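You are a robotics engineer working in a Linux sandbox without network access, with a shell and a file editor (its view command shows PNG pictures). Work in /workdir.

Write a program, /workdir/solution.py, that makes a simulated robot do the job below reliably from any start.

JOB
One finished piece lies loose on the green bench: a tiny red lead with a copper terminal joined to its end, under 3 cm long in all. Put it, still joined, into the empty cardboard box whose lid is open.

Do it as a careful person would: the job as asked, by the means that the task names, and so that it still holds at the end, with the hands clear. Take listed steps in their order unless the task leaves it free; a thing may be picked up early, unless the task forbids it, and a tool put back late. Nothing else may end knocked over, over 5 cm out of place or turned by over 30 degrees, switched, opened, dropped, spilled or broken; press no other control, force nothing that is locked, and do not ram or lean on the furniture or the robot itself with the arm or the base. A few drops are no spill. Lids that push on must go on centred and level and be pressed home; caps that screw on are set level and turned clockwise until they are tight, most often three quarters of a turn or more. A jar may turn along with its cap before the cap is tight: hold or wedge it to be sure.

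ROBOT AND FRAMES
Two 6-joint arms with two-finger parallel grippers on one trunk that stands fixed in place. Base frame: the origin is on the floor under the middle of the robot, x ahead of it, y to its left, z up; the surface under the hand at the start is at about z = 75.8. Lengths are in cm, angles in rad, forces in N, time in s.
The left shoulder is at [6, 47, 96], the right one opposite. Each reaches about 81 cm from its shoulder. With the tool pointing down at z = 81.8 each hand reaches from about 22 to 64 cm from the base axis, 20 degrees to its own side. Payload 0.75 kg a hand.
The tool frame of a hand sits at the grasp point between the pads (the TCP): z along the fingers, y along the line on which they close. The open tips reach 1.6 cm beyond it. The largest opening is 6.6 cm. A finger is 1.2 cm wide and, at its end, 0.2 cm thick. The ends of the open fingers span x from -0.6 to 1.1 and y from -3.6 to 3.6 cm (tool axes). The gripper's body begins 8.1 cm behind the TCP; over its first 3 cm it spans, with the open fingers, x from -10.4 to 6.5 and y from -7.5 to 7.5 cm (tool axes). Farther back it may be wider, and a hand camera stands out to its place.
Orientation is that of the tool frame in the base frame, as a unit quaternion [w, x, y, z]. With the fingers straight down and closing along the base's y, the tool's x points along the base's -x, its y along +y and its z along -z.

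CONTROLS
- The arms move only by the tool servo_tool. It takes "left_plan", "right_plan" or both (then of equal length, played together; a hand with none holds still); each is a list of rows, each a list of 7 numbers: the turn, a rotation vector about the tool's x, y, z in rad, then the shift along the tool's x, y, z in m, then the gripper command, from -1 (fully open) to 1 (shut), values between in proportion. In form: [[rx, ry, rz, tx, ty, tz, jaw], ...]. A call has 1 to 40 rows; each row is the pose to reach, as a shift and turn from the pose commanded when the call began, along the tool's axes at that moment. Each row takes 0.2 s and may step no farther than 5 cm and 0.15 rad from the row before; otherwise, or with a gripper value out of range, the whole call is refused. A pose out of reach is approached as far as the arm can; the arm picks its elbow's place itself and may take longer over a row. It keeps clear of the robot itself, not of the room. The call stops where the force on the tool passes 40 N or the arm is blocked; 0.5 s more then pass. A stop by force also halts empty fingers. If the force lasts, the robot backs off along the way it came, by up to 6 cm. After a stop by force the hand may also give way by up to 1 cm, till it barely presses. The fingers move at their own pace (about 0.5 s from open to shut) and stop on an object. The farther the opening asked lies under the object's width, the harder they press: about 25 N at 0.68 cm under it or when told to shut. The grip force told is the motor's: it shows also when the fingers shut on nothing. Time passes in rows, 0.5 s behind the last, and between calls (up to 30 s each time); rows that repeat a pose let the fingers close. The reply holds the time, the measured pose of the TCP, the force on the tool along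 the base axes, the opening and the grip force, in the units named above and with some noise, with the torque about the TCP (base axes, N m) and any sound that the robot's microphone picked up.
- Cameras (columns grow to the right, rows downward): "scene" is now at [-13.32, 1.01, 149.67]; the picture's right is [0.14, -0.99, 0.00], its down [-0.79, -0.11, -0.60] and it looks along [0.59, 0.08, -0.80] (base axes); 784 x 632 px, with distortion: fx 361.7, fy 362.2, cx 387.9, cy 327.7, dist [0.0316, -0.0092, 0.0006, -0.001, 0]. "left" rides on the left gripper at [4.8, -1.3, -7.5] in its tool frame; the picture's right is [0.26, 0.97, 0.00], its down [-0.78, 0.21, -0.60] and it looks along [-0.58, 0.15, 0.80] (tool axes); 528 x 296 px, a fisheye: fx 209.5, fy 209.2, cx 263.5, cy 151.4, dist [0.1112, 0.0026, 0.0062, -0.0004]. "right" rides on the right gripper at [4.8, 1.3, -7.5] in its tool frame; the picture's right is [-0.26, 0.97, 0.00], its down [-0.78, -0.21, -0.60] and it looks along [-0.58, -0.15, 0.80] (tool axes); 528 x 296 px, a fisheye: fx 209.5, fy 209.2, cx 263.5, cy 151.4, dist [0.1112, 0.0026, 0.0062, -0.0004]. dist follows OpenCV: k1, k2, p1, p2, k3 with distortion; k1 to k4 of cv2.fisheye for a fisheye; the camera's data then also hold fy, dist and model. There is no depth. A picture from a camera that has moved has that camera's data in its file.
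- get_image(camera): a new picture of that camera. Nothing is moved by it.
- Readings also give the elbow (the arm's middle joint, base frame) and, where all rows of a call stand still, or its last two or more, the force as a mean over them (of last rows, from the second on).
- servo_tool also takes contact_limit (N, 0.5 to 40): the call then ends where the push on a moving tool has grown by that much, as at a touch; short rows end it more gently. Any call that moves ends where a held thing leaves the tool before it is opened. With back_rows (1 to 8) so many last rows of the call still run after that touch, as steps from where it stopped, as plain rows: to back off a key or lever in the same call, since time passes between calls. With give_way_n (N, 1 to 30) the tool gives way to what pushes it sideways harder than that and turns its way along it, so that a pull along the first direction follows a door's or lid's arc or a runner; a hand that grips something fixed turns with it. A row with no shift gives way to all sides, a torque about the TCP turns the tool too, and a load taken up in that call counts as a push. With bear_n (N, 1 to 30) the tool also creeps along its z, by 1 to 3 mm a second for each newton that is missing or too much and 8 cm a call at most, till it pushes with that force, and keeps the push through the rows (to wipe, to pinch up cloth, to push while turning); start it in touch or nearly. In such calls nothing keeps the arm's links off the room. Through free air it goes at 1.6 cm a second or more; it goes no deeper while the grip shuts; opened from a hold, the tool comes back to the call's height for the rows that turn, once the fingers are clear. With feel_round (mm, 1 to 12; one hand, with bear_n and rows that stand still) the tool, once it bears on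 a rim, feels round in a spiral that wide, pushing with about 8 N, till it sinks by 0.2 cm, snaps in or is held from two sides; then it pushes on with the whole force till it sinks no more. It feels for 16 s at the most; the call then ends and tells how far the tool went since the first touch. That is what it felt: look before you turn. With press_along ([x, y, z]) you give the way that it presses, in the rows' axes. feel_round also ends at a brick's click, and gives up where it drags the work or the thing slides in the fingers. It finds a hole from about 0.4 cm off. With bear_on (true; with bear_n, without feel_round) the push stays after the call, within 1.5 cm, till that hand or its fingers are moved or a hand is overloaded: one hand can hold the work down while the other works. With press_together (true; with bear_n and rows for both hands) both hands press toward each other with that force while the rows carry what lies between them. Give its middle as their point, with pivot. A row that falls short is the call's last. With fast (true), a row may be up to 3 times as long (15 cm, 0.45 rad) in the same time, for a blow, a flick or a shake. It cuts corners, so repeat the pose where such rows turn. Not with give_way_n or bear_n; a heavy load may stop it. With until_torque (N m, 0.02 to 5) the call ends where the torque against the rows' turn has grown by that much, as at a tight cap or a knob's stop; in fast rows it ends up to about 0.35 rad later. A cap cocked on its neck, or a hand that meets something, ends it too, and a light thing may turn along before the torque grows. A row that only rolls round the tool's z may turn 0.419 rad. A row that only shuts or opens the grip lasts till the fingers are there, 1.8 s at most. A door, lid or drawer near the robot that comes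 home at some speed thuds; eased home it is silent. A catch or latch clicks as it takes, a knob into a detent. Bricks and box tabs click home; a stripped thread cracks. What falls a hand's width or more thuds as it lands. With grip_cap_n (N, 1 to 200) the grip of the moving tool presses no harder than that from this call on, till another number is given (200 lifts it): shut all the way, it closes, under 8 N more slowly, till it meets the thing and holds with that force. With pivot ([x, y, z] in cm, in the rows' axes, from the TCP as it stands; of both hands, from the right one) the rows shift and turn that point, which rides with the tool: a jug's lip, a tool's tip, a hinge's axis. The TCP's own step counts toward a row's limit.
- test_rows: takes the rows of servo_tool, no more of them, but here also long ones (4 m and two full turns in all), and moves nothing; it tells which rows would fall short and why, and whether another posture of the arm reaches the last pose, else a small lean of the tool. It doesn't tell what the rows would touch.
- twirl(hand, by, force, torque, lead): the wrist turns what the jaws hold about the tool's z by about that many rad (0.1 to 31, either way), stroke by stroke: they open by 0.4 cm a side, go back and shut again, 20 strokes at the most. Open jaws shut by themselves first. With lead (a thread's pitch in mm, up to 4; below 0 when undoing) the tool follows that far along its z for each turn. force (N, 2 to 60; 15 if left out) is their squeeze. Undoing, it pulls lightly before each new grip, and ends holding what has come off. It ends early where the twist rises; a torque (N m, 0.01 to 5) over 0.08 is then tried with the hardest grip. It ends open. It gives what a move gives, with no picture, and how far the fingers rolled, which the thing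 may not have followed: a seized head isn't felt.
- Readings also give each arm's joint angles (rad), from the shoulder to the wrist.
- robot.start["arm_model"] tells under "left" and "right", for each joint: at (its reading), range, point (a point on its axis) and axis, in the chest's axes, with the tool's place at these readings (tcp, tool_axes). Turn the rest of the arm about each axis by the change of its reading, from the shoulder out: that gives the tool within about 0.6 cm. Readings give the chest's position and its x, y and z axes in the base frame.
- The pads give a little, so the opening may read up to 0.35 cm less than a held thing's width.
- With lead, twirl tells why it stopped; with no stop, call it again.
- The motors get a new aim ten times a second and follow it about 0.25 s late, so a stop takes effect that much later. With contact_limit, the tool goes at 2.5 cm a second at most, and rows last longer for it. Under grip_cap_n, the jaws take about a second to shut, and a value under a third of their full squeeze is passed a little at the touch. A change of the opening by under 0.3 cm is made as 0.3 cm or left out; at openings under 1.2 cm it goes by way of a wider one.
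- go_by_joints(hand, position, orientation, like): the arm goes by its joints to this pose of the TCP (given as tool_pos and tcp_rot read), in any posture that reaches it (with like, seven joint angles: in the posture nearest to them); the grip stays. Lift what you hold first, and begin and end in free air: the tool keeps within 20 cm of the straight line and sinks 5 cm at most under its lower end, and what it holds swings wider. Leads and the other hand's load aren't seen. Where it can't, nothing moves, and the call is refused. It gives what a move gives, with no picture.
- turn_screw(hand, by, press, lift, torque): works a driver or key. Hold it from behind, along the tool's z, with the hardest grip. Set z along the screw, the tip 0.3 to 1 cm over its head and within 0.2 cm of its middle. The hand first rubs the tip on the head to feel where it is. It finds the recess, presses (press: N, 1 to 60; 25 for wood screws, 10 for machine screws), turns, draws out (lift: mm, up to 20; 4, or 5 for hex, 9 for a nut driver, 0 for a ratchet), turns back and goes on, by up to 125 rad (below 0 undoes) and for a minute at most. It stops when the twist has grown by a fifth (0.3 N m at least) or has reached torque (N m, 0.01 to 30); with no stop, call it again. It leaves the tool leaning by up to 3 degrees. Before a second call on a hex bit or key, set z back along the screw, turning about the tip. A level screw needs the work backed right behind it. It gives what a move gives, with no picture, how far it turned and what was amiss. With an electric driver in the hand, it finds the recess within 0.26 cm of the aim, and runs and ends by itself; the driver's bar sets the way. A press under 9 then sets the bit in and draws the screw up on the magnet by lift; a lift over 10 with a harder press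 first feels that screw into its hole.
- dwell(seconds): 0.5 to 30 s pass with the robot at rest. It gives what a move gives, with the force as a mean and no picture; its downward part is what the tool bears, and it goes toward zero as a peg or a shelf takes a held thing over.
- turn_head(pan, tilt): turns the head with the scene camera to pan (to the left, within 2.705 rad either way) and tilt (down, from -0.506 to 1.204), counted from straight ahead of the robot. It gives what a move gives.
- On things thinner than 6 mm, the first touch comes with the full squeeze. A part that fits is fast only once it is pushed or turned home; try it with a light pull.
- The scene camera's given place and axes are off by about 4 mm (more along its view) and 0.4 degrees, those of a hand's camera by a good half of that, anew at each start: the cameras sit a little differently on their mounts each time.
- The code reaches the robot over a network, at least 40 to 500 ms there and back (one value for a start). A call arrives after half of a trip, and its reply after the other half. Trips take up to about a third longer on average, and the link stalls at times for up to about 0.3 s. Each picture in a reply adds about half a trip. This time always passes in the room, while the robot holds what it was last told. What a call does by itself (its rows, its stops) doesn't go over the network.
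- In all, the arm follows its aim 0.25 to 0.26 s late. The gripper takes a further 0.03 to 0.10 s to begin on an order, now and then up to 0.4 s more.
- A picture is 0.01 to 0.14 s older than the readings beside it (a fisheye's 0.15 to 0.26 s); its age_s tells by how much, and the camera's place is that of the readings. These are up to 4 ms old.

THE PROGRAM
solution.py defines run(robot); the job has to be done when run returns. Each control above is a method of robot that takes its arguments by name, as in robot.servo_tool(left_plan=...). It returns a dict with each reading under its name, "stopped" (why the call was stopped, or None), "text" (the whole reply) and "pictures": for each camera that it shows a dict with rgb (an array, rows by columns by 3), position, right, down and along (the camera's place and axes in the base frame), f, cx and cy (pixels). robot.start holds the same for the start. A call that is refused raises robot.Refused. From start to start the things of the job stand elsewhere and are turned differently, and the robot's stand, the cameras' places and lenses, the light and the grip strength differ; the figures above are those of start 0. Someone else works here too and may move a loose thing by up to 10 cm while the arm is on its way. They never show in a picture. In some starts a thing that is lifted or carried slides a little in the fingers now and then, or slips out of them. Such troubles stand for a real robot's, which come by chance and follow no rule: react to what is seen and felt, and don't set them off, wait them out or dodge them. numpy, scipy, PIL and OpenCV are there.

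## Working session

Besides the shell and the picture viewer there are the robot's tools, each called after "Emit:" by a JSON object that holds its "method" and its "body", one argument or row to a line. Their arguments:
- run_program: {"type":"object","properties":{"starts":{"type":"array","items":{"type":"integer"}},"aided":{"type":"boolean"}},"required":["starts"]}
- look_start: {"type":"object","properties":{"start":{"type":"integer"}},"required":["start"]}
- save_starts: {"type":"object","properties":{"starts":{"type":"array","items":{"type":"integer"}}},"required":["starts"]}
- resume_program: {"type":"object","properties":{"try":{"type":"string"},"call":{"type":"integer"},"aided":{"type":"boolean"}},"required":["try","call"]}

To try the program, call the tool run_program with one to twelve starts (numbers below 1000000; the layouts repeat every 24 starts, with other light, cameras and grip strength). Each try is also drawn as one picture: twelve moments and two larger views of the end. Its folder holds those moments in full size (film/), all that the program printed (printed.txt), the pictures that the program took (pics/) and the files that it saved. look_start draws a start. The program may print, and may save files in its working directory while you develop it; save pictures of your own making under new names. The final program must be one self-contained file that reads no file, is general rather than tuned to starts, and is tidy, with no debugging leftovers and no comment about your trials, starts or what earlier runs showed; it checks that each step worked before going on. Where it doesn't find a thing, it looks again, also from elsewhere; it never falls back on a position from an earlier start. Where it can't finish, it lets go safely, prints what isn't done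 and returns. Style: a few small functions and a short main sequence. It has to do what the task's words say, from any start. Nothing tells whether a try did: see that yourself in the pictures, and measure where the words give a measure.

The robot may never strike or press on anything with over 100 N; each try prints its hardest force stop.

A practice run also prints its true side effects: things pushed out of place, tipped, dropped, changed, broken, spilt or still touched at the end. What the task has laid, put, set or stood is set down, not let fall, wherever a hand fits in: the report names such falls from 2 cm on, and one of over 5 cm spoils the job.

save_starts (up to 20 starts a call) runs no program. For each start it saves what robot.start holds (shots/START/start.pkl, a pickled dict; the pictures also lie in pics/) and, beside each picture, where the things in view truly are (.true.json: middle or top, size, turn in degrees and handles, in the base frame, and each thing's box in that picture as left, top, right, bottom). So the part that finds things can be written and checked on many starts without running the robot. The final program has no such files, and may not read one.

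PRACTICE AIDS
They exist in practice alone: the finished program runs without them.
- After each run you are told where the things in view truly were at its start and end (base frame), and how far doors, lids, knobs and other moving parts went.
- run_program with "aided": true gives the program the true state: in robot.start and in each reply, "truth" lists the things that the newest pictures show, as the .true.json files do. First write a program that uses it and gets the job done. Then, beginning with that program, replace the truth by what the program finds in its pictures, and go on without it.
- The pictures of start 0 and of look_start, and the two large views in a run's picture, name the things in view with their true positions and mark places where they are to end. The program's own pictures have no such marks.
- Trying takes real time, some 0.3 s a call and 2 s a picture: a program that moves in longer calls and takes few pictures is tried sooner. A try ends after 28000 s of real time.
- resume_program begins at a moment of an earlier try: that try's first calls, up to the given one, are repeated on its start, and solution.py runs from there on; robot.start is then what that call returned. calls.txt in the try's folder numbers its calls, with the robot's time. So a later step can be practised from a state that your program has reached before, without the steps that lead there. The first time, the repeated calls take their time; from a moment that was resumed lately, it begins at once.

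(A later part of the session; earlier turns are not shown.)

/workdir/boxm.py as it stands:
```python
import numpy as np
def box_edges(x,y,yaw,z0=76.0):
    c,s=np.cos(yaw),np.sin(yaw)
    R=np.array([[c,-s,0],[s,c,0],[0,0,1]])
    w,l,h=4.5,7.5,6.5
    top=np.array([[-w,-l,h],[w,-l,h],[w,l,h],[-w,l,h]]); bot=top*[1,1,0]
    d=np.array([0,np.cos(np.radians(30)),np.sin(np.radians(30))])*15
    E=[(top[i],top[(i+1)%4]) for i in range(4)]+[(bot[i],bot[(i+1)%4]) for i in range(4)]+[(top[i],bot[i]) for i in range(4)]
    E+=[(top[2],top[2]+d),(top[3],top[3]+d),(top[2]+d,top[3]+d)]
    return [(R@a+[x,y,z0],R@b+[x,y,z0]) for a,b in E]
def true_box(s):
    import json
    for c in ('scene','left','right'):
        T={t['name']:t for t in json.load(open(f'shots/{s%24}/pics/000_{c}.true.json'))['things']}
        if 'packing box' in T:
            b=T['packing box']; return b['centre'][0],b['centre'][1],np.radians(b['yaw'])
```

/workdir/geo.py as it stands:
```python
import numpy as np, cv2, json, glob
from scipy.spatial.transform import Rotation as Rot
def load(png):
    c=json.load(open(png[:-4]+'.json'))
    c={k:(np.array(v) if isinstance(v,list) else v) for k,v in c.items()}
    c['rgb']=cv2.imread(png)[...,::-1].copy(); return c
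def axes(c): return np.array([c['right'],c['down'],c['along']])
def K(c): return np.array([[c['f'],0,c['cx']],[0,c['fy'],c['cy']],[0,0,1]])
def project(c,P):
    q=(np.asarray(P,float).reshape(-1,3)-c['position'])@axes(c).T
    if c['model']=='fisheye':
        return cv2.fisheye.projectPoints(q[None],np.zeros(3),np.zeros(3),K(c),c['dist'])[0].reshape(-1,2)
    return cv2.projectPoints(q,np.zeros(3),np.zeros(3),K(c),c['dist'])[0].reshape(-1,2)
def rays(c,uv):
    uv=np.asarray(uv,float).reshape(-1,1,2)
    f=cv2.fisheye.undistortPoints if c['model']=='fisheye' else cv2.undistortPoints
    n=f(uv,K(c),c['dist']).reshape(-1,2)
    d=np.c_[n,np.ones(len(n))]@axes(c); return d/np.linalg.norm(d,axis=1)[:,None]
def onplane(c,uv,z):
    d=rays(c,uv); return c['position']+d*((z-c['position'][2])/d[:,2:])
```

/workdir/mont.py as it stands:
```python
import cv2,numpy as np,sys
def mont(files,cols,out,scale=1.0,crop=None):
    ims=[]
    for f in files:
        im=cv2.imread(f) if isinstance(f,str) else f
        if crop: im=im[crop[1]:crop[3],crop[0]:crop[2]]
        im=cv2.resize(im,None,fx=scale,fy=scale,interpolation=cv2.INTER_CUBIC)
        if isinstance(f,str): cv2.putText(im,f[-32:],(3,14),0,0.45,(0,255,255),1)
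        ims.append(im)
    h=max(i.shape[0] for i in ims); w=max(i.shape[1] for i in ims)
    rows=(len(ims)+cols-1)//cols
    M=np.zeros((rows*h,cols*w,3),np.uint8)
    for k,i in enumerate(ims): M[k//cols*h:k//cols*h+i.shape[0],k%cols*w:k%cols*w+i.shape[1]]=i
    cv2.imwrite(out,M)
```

View /workdir/v/a.png

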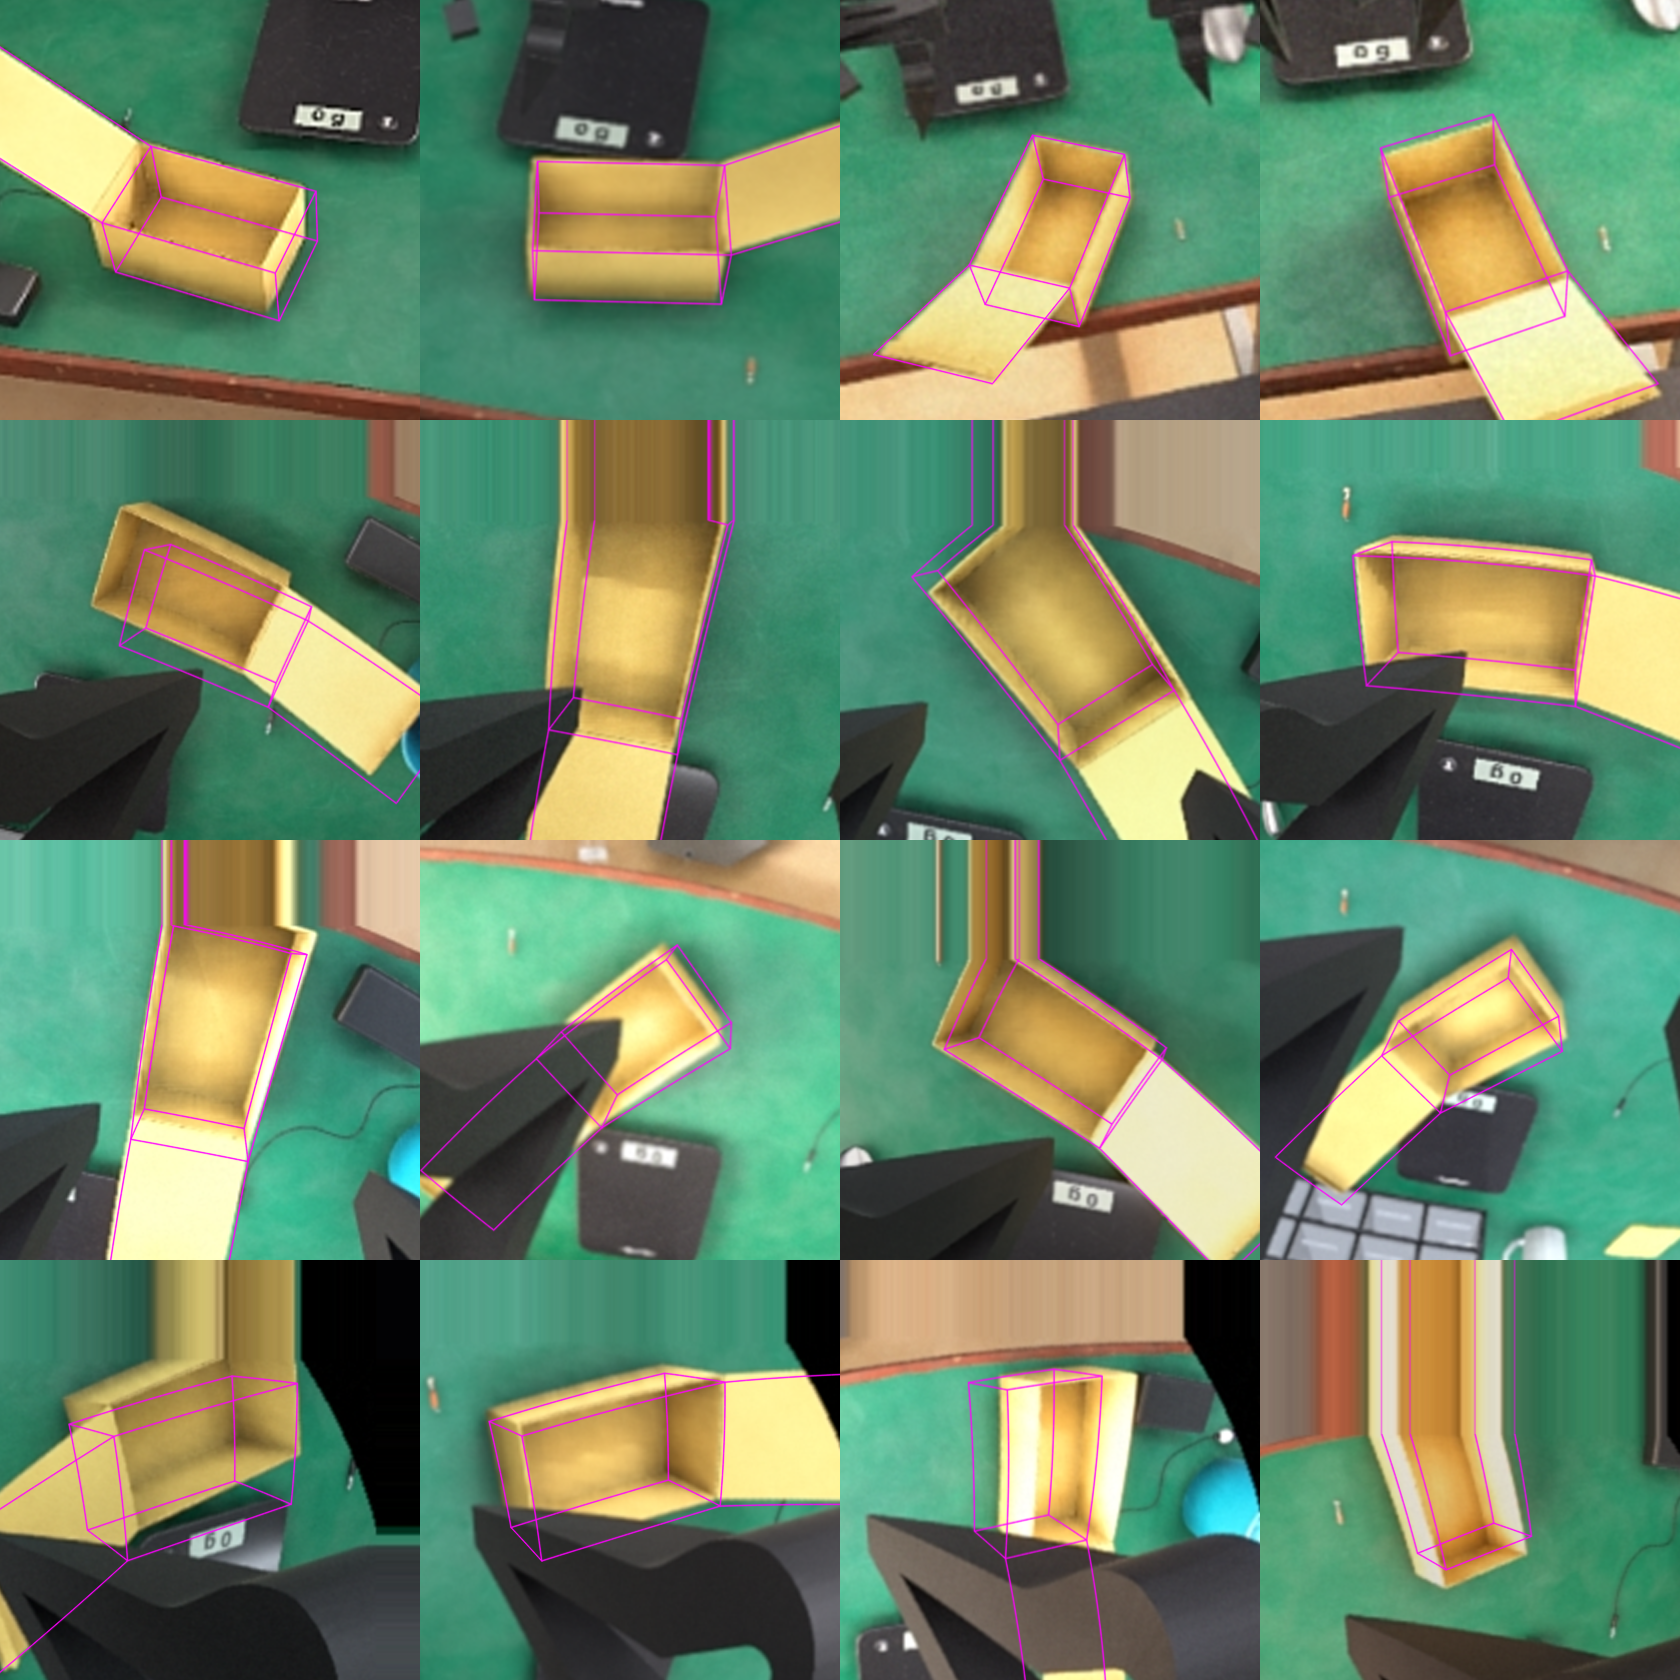

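```bash
cd /workdir; python3 -c "
from mont import *
import cv2
def c(f,x0,y0,x1,y1,s): return cv2.resize(cv2.imread(f)[y0:y1,x0:x1],None,fx=s,fy=s,interpolation=cv2.INTER_CUBIC)
p='runs/003_start0/pics/'
mont([c(p+'014_right.png',230,75,310,155,7),c(p+'022_right.png',220,75,300,155,7),c(p+'004_right.png',225,30,305,110,7),c('shots/3/pics/000_right.png',295,20,435,160,4),c('shots/9/pics/000_scene.png',300,200,440,340,4),c(p+'028_left.png',200,20,340,160,4)],3,'v/a.png')
"
python3 - <<'E'
from geo import *
c=load('runs/003_start0/pics/014_right.png')
print(onplane(c,[[272,92],[277,110],[284,133],[290,134]],76.25))
# fingertips in tool frame
p=np.array([37.84,-5.09,77.61]); R=Rot.from_quat([0.003,1.0,-0.004,-0.002]).as_matrix()
for x in (-0.6,0,0.6,1.1):
    print(x,project(c,[p+R@[x,y,1.6] for y in (-1.3,0,1.3)]).round(1).tolist())
print(R.T@(c['position']-p))
E
```

```text
[[36.44386869 -4.24596624 76.25      ]
 [37.36095694 -4.23828524 76.25      ]
 [38.67331104 -4.19174539 76.25      ]
 [38.80755134 -3.91328024 76.25      ]]
-0.6 [[240.7, 136.2], [265.0, 130.6], [290.2, 124.9]]
0 [[236.9, 126.5], [261.9, 120.5], [287.8, 114.4]]
0.6 [[232.9, 116.3], [258.6, 109.8], [285.2, 103.4]]
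1.1 [[229.5, 107.3], [255.7, 100.4], [283.0, 93.7]]
[ 4.69839949  1.33163564 -7.53228974]
```

View /workdir/v/a.png

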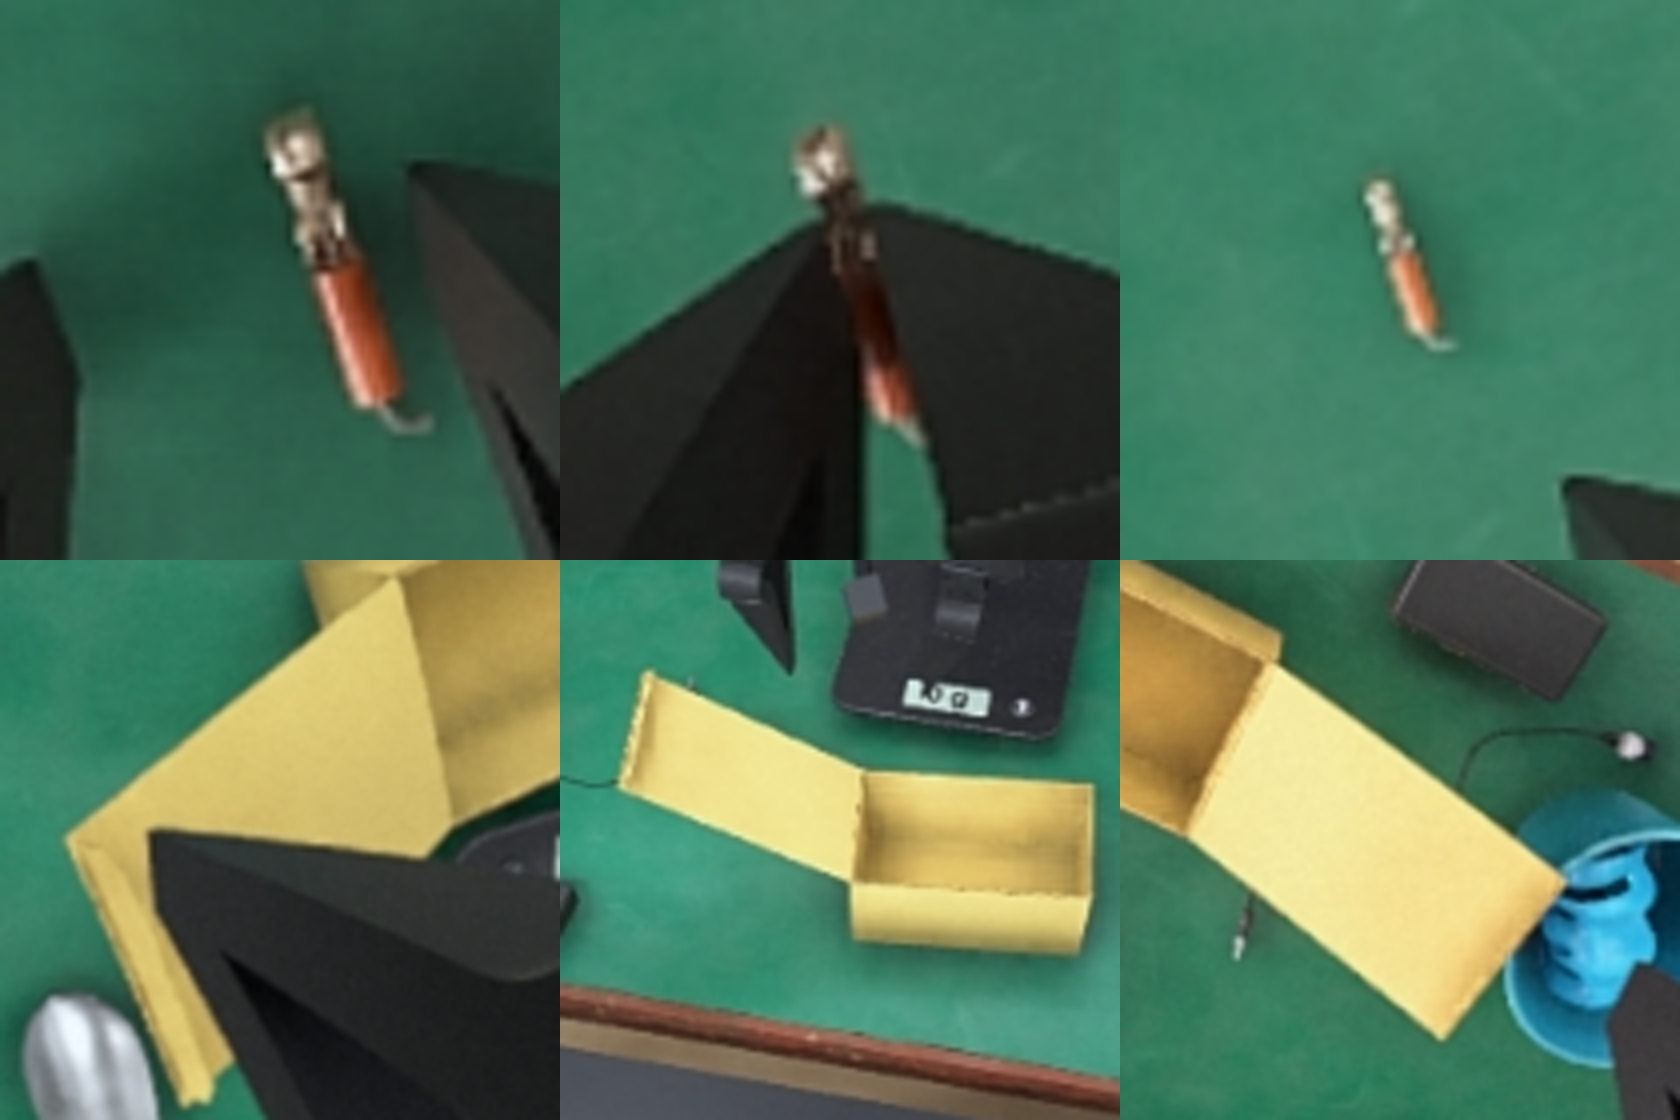

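```bash
cd /workdir; python3 - <<'E'
from geo import *
from boxm import *
for s in range(0,40):
  out=[]
  for cam in ('scene',):
    c=load(f'shots/{s}/pics/000_{cam}.png'); x,y,yaw=true_box(s)
    rgb=c['rgb'].astype(np.float32)/255; hsv=cv2.cvtColor(cv2.GaussianBlur(rgb,(0,0),0.8),cv2.COLOR_RGB2HSV)
    E=box_edges(x,y,yaw)
    m=np.zeros(rgb.shape[:2],np.uint8)
    for part in (E[:12],E[12:]):
        cv2.fillConvexPoly(m,cv2.convexHull(np.int32(project(c,np.array(part).reshape(-1,3)))),1)
    inn=cv2.erode(m,np.ones((9,9)))>0; ring=(cv2.dilate(m,np.ones((41,41)))>0)&(cv2.dilate(m,np.ones((11,11)))==0)
    b=hsv[inn]; b=b[b[:,2]>.35]
    g=hsv[ring]; g=g[(g[:,0]>100)&(g[:,0]<180)&(g[:,1]>.15)]
    fl=hsv[np.ix_(range(150,450),range(480,784))].reshape(-1,3); fl=fl[(fl[:,0]>15)&(fl[:,0]<70)&(fl[:,1]>.25)&(fl[:,2]>.35)]
    P=lambda a:'H%s S%s V%s'%tuple(np.percentile(a[:,k],[3,50,97]).round(0 if k==0 else 2).tolist() for k in range(3))
    print(s,'box',P(b),'| green',P(g),'| floor',P(fl) if len(fl) else '')
E
```

```text
0 box H[36.0, 41.0, 57.0] S[0.34, 0.58, 0.68] V[0.59, 0.88, 1.0] | green H[144.0, 151.0, 154.0] S[0.43, 0.55, 0.67] V[0.27, 0.5, 0.58] | floor H[27.0, 29.0, 31.0] S[0.36, 0.43, 0.46] V[0.41, 0.56, 0.59]
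1 box H[42.0, 49.0, 66.0] S[0.15, 0.53, 0.63] V[0.6, 0.84, 1.0] | green H[146.0, 157.0, 161.0] S[0.42, 0.57, 0.7] V[0.27, 0.57, 0.66] | floor H[35.0, 37.0, 39.0] S[0.27, 0.34, 0.38] V[0.49, 0.58, 0.77]
2 box H[41.0, 43.0, 46.0] S[0.49, 0.54, 0.59] V[0.49, 0.72, 0.81] | green H[155.0, 157.0, 165.0] S[0.24, 0.53, 0.77] V[0.17, 0.38, 0.45] | floor H[31.0, 33.0, 35.0] S[0.31, 0.35, 0.38] V[0.37, 0.48, 0.52]
3 box H[40.0, 42.0, 46.0] S[0.51, 0.54, 0.61] V[0.58, 0.81, 0.9] | green H[154.0, 157.0, 159.0] S[0.44, 0.6, 0.76] V[0.32, 0.49, 0.54] | floor H[30.0, 31.0, 34.0] S[0.32, 0.37, 0.41] V[0.42, 0.54, 0.6]
4 box H[38.0, 41.0, 47.0] S[0.46, 0.57, 0.66] V[0.55, 0.81, 0.94] | green H[150.0, 152.0, 158.0] S[0.41, 0.5, 0.62] V[0.29, 0.51, 0.53] | floor H[30.0, 33.0, 34.0] S[0.31, 0.4, 0.44] V[0.46, 0.65, 0.74]
5 box H[36.0, 42.0, 55.0] S[0.3, 0.52, 0.7] V[0.61, 0.93, 0.96] | green H[142.0, 151.0, 154.0] S[0.34, 0.48, 0.62] V[0.28, 0.58, 0.63] | floor H[28.0, 31.0, 33.0] S[0.33, 0.41, 0.45] V[0.42, 0.61, 0.75]
6 box H[44.0, 46.0, 59.0] S[0.3, 0.48, 0.54] V[0.48, 0.85, 1.0] | green H[159.0, 163.0, 173.0] S[0.27, 0.55, 0.67] V[0.27, 0.61, 0.65] | floor H[22.0, 36.0, 38.0] S[0.26, 0.3, 0.37] V[0.47, 0.73, 0.78]
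7 box H[39.0, 43.0, 57.0] S[0.37, 0.53, 0.63] V[0.59, 0.93, 1.0] | green H[152.0, 155.0, 157.0] S[0.37, 0.55, 0.66] V[0.34, 0.52, 0.61] | floor H[31.0, 34.0, 35.0] S[0.27, 0.37, 0.4] V[0.49, 0.7, 0.82]
8 box H[37.0, 41.0, 56.0] S[0.34, 0.53, 0.66] V[0.64, 0.92, 1.0] | green H[145.0, 153.0, 157.0] S[0.35, 0.53, 0.71] V[0.33, 0.62, 0.7] | floor H[27.0, 29.0, 32.0] S[0.29, 0.36, 0.4] V[0.46, 0.57, 0.98]
9 box H[42.0, 50.0, 54.0] S[0.38, 0.46, 0.58] V[0.59, 0.88, 0.95] | green H[158.0, 160.0, 164.0] S[0.38, 0.59, 0.68] V[0.27, 0.55, 0.63] | floor H[34.0, 36.0, 38.0] S[0.26, 0.3, 0.33] V[0.43, 0.6, 0.65]
10 box H[38.0, 43.0, 54.0] S[0.34, 0.52, 0.64] V[0.63, 0.95, 0.99] | green H[148.0, 154.0, 158.0] S[0.23, 0.47, 0.73] V[0.23, 0.56, 0.63] | floor H[28.0, 30.0, 32.0] S[0.29, 0.39, 0.42] V[0.45, 0.72, 0.91]
11 box H[39.0, 43.0, 58.0] S[0.28, 0.5, 0.62] V[0.62, 0.96, 1.0] | green H[148.0, 156.0, 161.0] S[0.24, 0.55, 0.7] V[0.25, 0.63, 0.71] | floor H[29.0, 31.0, 33.0] S[0.27, 0.33, 0.37] V[0.42, 0.63, 0.97]
12 box H[35.0, 40.0, 63.0] S[0.2, 0.61, 0.73] V[0.58, 0.93, 0.98] | green H[137.0, 147.0, 151.0] S[0.3, 0.47, 0.6] V[0.23, 0.68, 0.74] | floor H[28.0, 31.0, 38.0] S[0.27, 0.42, 0.46] V[0.46, 0.73, 0.97]
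13 box H[35.0, 39.0, 60.0] S[0.43, 0.65, 0.74] V[0.57, 0.92, 1.0] | green H[134.0, 146.0, 150.0] S[0.34, 0.48, 0.66] V[0.3, 0.66, 0.72] | floor H[30.0, 32.0, 34.0] S[0.33, 0.42, 0.47] V[0.44, 0.56, 0.76]
14 box H[40.0, 44.0, 47.0] S[0.48, 0.51, 0.61] V[0.55, 0.83, 0.98] | green H[156.0, 159.0, 162.0] S[0.4, 0.59, 0.69] V[0.28, 0.47, 0.55] | floor H[30.0, 32.0, 35.0] S[0.29, 0.34, 0.37] V[0.41, 0.58, 0.63]
15 box H[40.0, 52.0, 60.0] S[0.3, 0.4, 0.64] V[0.73, 0.92, 0.93] | green H[141.0, 150.0, 154.0] S[0.32, 0.48, 0.74] V[0.29, 0.63, 0.74] | floor H[32.0, 34.0, 36.0] S[0.31, 0.37, 0.42] V[0.54, 0.7, 0.75]
16 box H[40.0, 46.0, 61.0] S[0.12, 0.49, 0.6] V[0.63, 0.92, 1.0] | green H[151.0, 156.0, 159.0] S[0.41, 0.56, 0.68] V[0.38, 0.61, 0.7] | floor H[29.0, 31.0, 33.0] S[0.28, 0.32, 0.36] V[0.41, 0.6, 0.64]
17 box H[41.0, 49.0, 57.0] S[0.34, 0.47, 0.62] V[0.74, 0.98, 0.99] | green H[147.0, 152.0, 159.0] S[0.4, 0.56, 0.66] V[0.4, 0.59, 0.63] | floor H[27.0, 35.0, 37.0] S[0.29, 0.38, 0.42] V[0.5, 0.71, 0.76]
18 box H[39.0, 45.0, 58.0] S[0.35, 0.52, 0.64] V[0.6, 0.95, 1.0] | green H[151.0, 156.0, 159.0] S[0.33, 0.48, 0.69] V[0.3, 0.63, 0.72] | floor H[30.0, 33.0, 35.0] S[0.29, 0.36, 0.4] V[0.47, 0.62, 0.69]
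19 box H[39.0, 42.0, 45.0] S[0.45, 0.53, 0.62] V[0.5, 0.81, 0.9] | green H[157.0, 161.0, 168.0] S[0.33, 0.51, 0.73] V[0.22, 0.5, 0.56] | floor H[29.0, 31.0, 33.0] S[0.27, 0.31, 0.34] V[0.39, 0.56, 0.59]
20 box H[34.0, 39.0, 53.0] S[0.25, 0.6, 0.68] V[0.37, 0.91, 1.0] | green H[133.0, 150.0, 153.0] S[0.25, 0.51, 0.63] V[0.3, 0.61, 0.69] | floor H[16.0, 30.0, 60.0] S[0.29, 0.4, 0.62] V[0.47, 0.9, 1.0]
21 box H[41.0, 45.0, 52.0] S[0.42, 0.53, 0.59] V[0.51, 0.83, 0.94] | green H[157.0, 159.0, 164.0] S[0.31, 0.49, 0.63] V[0.25, 0.51, 0.57] | floor H[34.0, 37.0, 39.0] S[0.26, 0.31, 0.35] V[0.51, 0.67, 0.75]
22 box H[40.0, 43.0, 60.0] S[0.38, 0.54, 0.63] V[0.65, 0.92, 1.0] | green H[149.0, 154.0, 156.0] S[0.4, 0.53, 0.64] V[0.4, 0.59, 0.63] | floor H[32.0, 34.0, 36.0] S[0.26, 0.36, 0.41] V[0.54, 0.77, 0.9]
23 box H[39.0, 46.0, 49.0] S[0.44, 0.49, 0.64] V[0.59, 0.93, 0.96] | green H[156.0, 161.0, 163.0] S[0.36, 0.53, 0.68] V[0.39, 0.74, 0.82] | floor H[28.0, 33.0, 48.0] S[0.26, 0.35, 0.48] V[0.61, 0.66, 0.95]
24 box H[38.0, 43.0, 64.0] S[0.18, 0.56, 0.66] V[0.66, 0.9, 0.97] | green H[143.0, 151.0, 168.0] S[0.37, 0.54, 0.7] V[0.24, 0.56, 0.61] | floor H[29.0, 31.0, 33.0] S[0.35, 0.41, 0.44] V[0.44, 0.55, 0.65]
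25 box H[43.0, 50.0, 105.0] S[0.02, 0.49, 0.6] V[0.68, 0.92, 1.0] | green H[150.0, 156.0, 159.0] S[0.4, 0.57, 0.68] V[0.3, 0.61, 0.72] | floor H[33.0, 37.0, 40.0] S[0.26, 0.32, 0.36] V[0.56, 0.73, 0.89]
26 box H[37.0, 40.0, 42.0] S[0.52, 0.58, 0.65] V[0.52, 0.89, 0.99] | green H[143.0, 150.0, 155.0] S[0.25, 0.45, 0.77] V[0.24, 0.47, 0.56] | floor H[29.0, 31.0, 32.0] S[0.31, 0.42, 0.45] V[0.45, 0.68, 0.81]
27 box H[39.0, 42.0, 45.0] S[0.52, 0.57, 0.65] V[0.61, 0.89, 1.0] | green H[147.0, 151.0, 155.0] S[0.35, 0.55, 0.71] V[0.3, 0.49, 0.59] | floor H[31.0, 32.0, 34.0] S[0.34, 0.41, 0.45] V[0.4, 0.6, 0.66]
28 box H[38.0, 42.0, 59.0] S[0.2, 0.56, 0.67] V[0.58, 0.95, 0.99] | green H[149.0, 153.0, 159.0] S[0.42, 0.54, 0.68] V[0.31, 0.61, 0.64] | floor H[31.0, 33.0, 35.0] S[0.32, 0.36, 0.42] V[0.37, 0.5, 0.69]
29 box H[37.0, 47.0, 61.0] S[0.22, 0.46, 0.66] V[0.59, 0.99, 1.0] | green H[150.0, 156.0, 158.0] S[0.37, 0.51, 0.66] V[0.3, 0.66, 0.72] | floor H[30.0, 33.0, 36.0] S[0.28, 0.34, 0.38] V[0.55, 0.68, 1.0]
30 box H[36.0, 40.0, 48.0] S[0.38, 0.58, 0.68] V[0.42, 0.9, 0.99] | green H[135.0, 152.0, 154.0] S[0.21, 0.49, 0.63] V[0.28, 0.57, 0.61] | floor H[17.0, 30.0, 32.0] S[0.3, 0.42, 0.5] V[0.47, 0.82, 0.96]
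31 box H[41.0, 44.0, 60.0] S[0.36, 0.54, 0.62] V[0.62, 0.92, 1.0] | green H[152.0, 156.0, 160.0] S[0.3, 0.55, 0.67] V[0.28, 0.54, 0.63] | floor H[33.0, 35.0, 37.0] S[0.26, 0.35, 0.39] V[0.49, 0.71, 0.82]
32 box H[38.0, 43.0, 46.0] S[0.47, 0.53, 0.65] V[0.59, 0.89, 0.97] | green H[147.0, 154.0, 157.0] S[0.33, 0.58, 0.74] V[0.29, 0.53, 0.61] | floor H[26.0, 31.0, 44.0] S[0.29, 0.37, 0.51] V[0.46, 0.63, 0.94]
33 box H[32.0, 49.0, 333.0] S[0.0, 0.47, 0.61] V[0.67, 0.99, 1.0] | green H[145.0, 158.0, 160.0] S[0.35, 0.54, 0.65] V[0.33, 0.78, 0.85] | floor H[34.0, 36.0, 38.0] S[0.26, 0.3, 0.33] V[0.54, 0.67, 0.7]
34 box H[42.0, 51.0, 81.0] S[0.22, 0.44, 0.61] V[0.58, 0.9, 1.0] | green H[156.0, 159.0, 165.0] S[0.28, 0.52, 0.72] V[0.3, 0.58, 0.71] | floor H[36.0, 38.0, 41.0] S[0.26, 0.29, 0.33] V[0.44, 0.59, 0.63]
35 box H[39.0, 41.0, 47.0] S[0.48, 0.59, 0.65] V[0.57, 0.89, 1.0] | green H[137.0, 150.0, 152.0] S[0.27, 0.5, 0.64] V[0.19, 0.52, 0.56] | floor H[31.0, 32.0, 34.0] S[0.33, 0.42, 0.45] V[0.41, 0.61, 0.64]
36 box H[42.0, 47.0, 53.0] S[0.39, 0.48, 0.57] V[0.6, 0.88, 0.92] | green H[160.0, 163.0, 166.0] S[0.43, 0.56, 0.69] V[0.26, 0.57, 0.63] | floor H[32.0, 36.0, 39.0] S[0.25, 0.28, 0.32] V[0.38, 0.58, 0.72]
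37 box H[39.0, 42.0, 47.0] S[0.47, 0.56, 0.63] V[0.55, 0.88, 0.96] | green H[152.0, 155.0, 157.0] S[0.3, 0.49, 0.64] V[0.24, 0.52, 0.57] | floor H[31.0, 34.0, 36.0] S[0.27, 0.36, 0.4] V[0.49, 0.69, 0.79]
38 box H[38.0, 43.0, 58.0] S[0.18, 0.55, 0.67] V[0.66, 0.88, 0.97] | green H[139.0, 148.0, 151.0] S[0.31, 0.52, 0.65] V[0.32, 0.54, 0.6] | floor H[29.0, 31.0, 33.0] S[0.33, 0.42, 0.44] V[0.41, 0.56, 0.6]
39 box H[41.0, 45.0, 48.0] S[0.47, 0.54, 0.62] V[0.58, 0.82, 0.93] | green H[153.0, 155.0, 159.0] S[0.31, 0.54, 0.79] V[0.27, 0.52, 0.57] | floor H[33.0, 35.0, 37.0] S[0.31, 0.37, 0.4] V[0.48, 0.59, 0.63]
```

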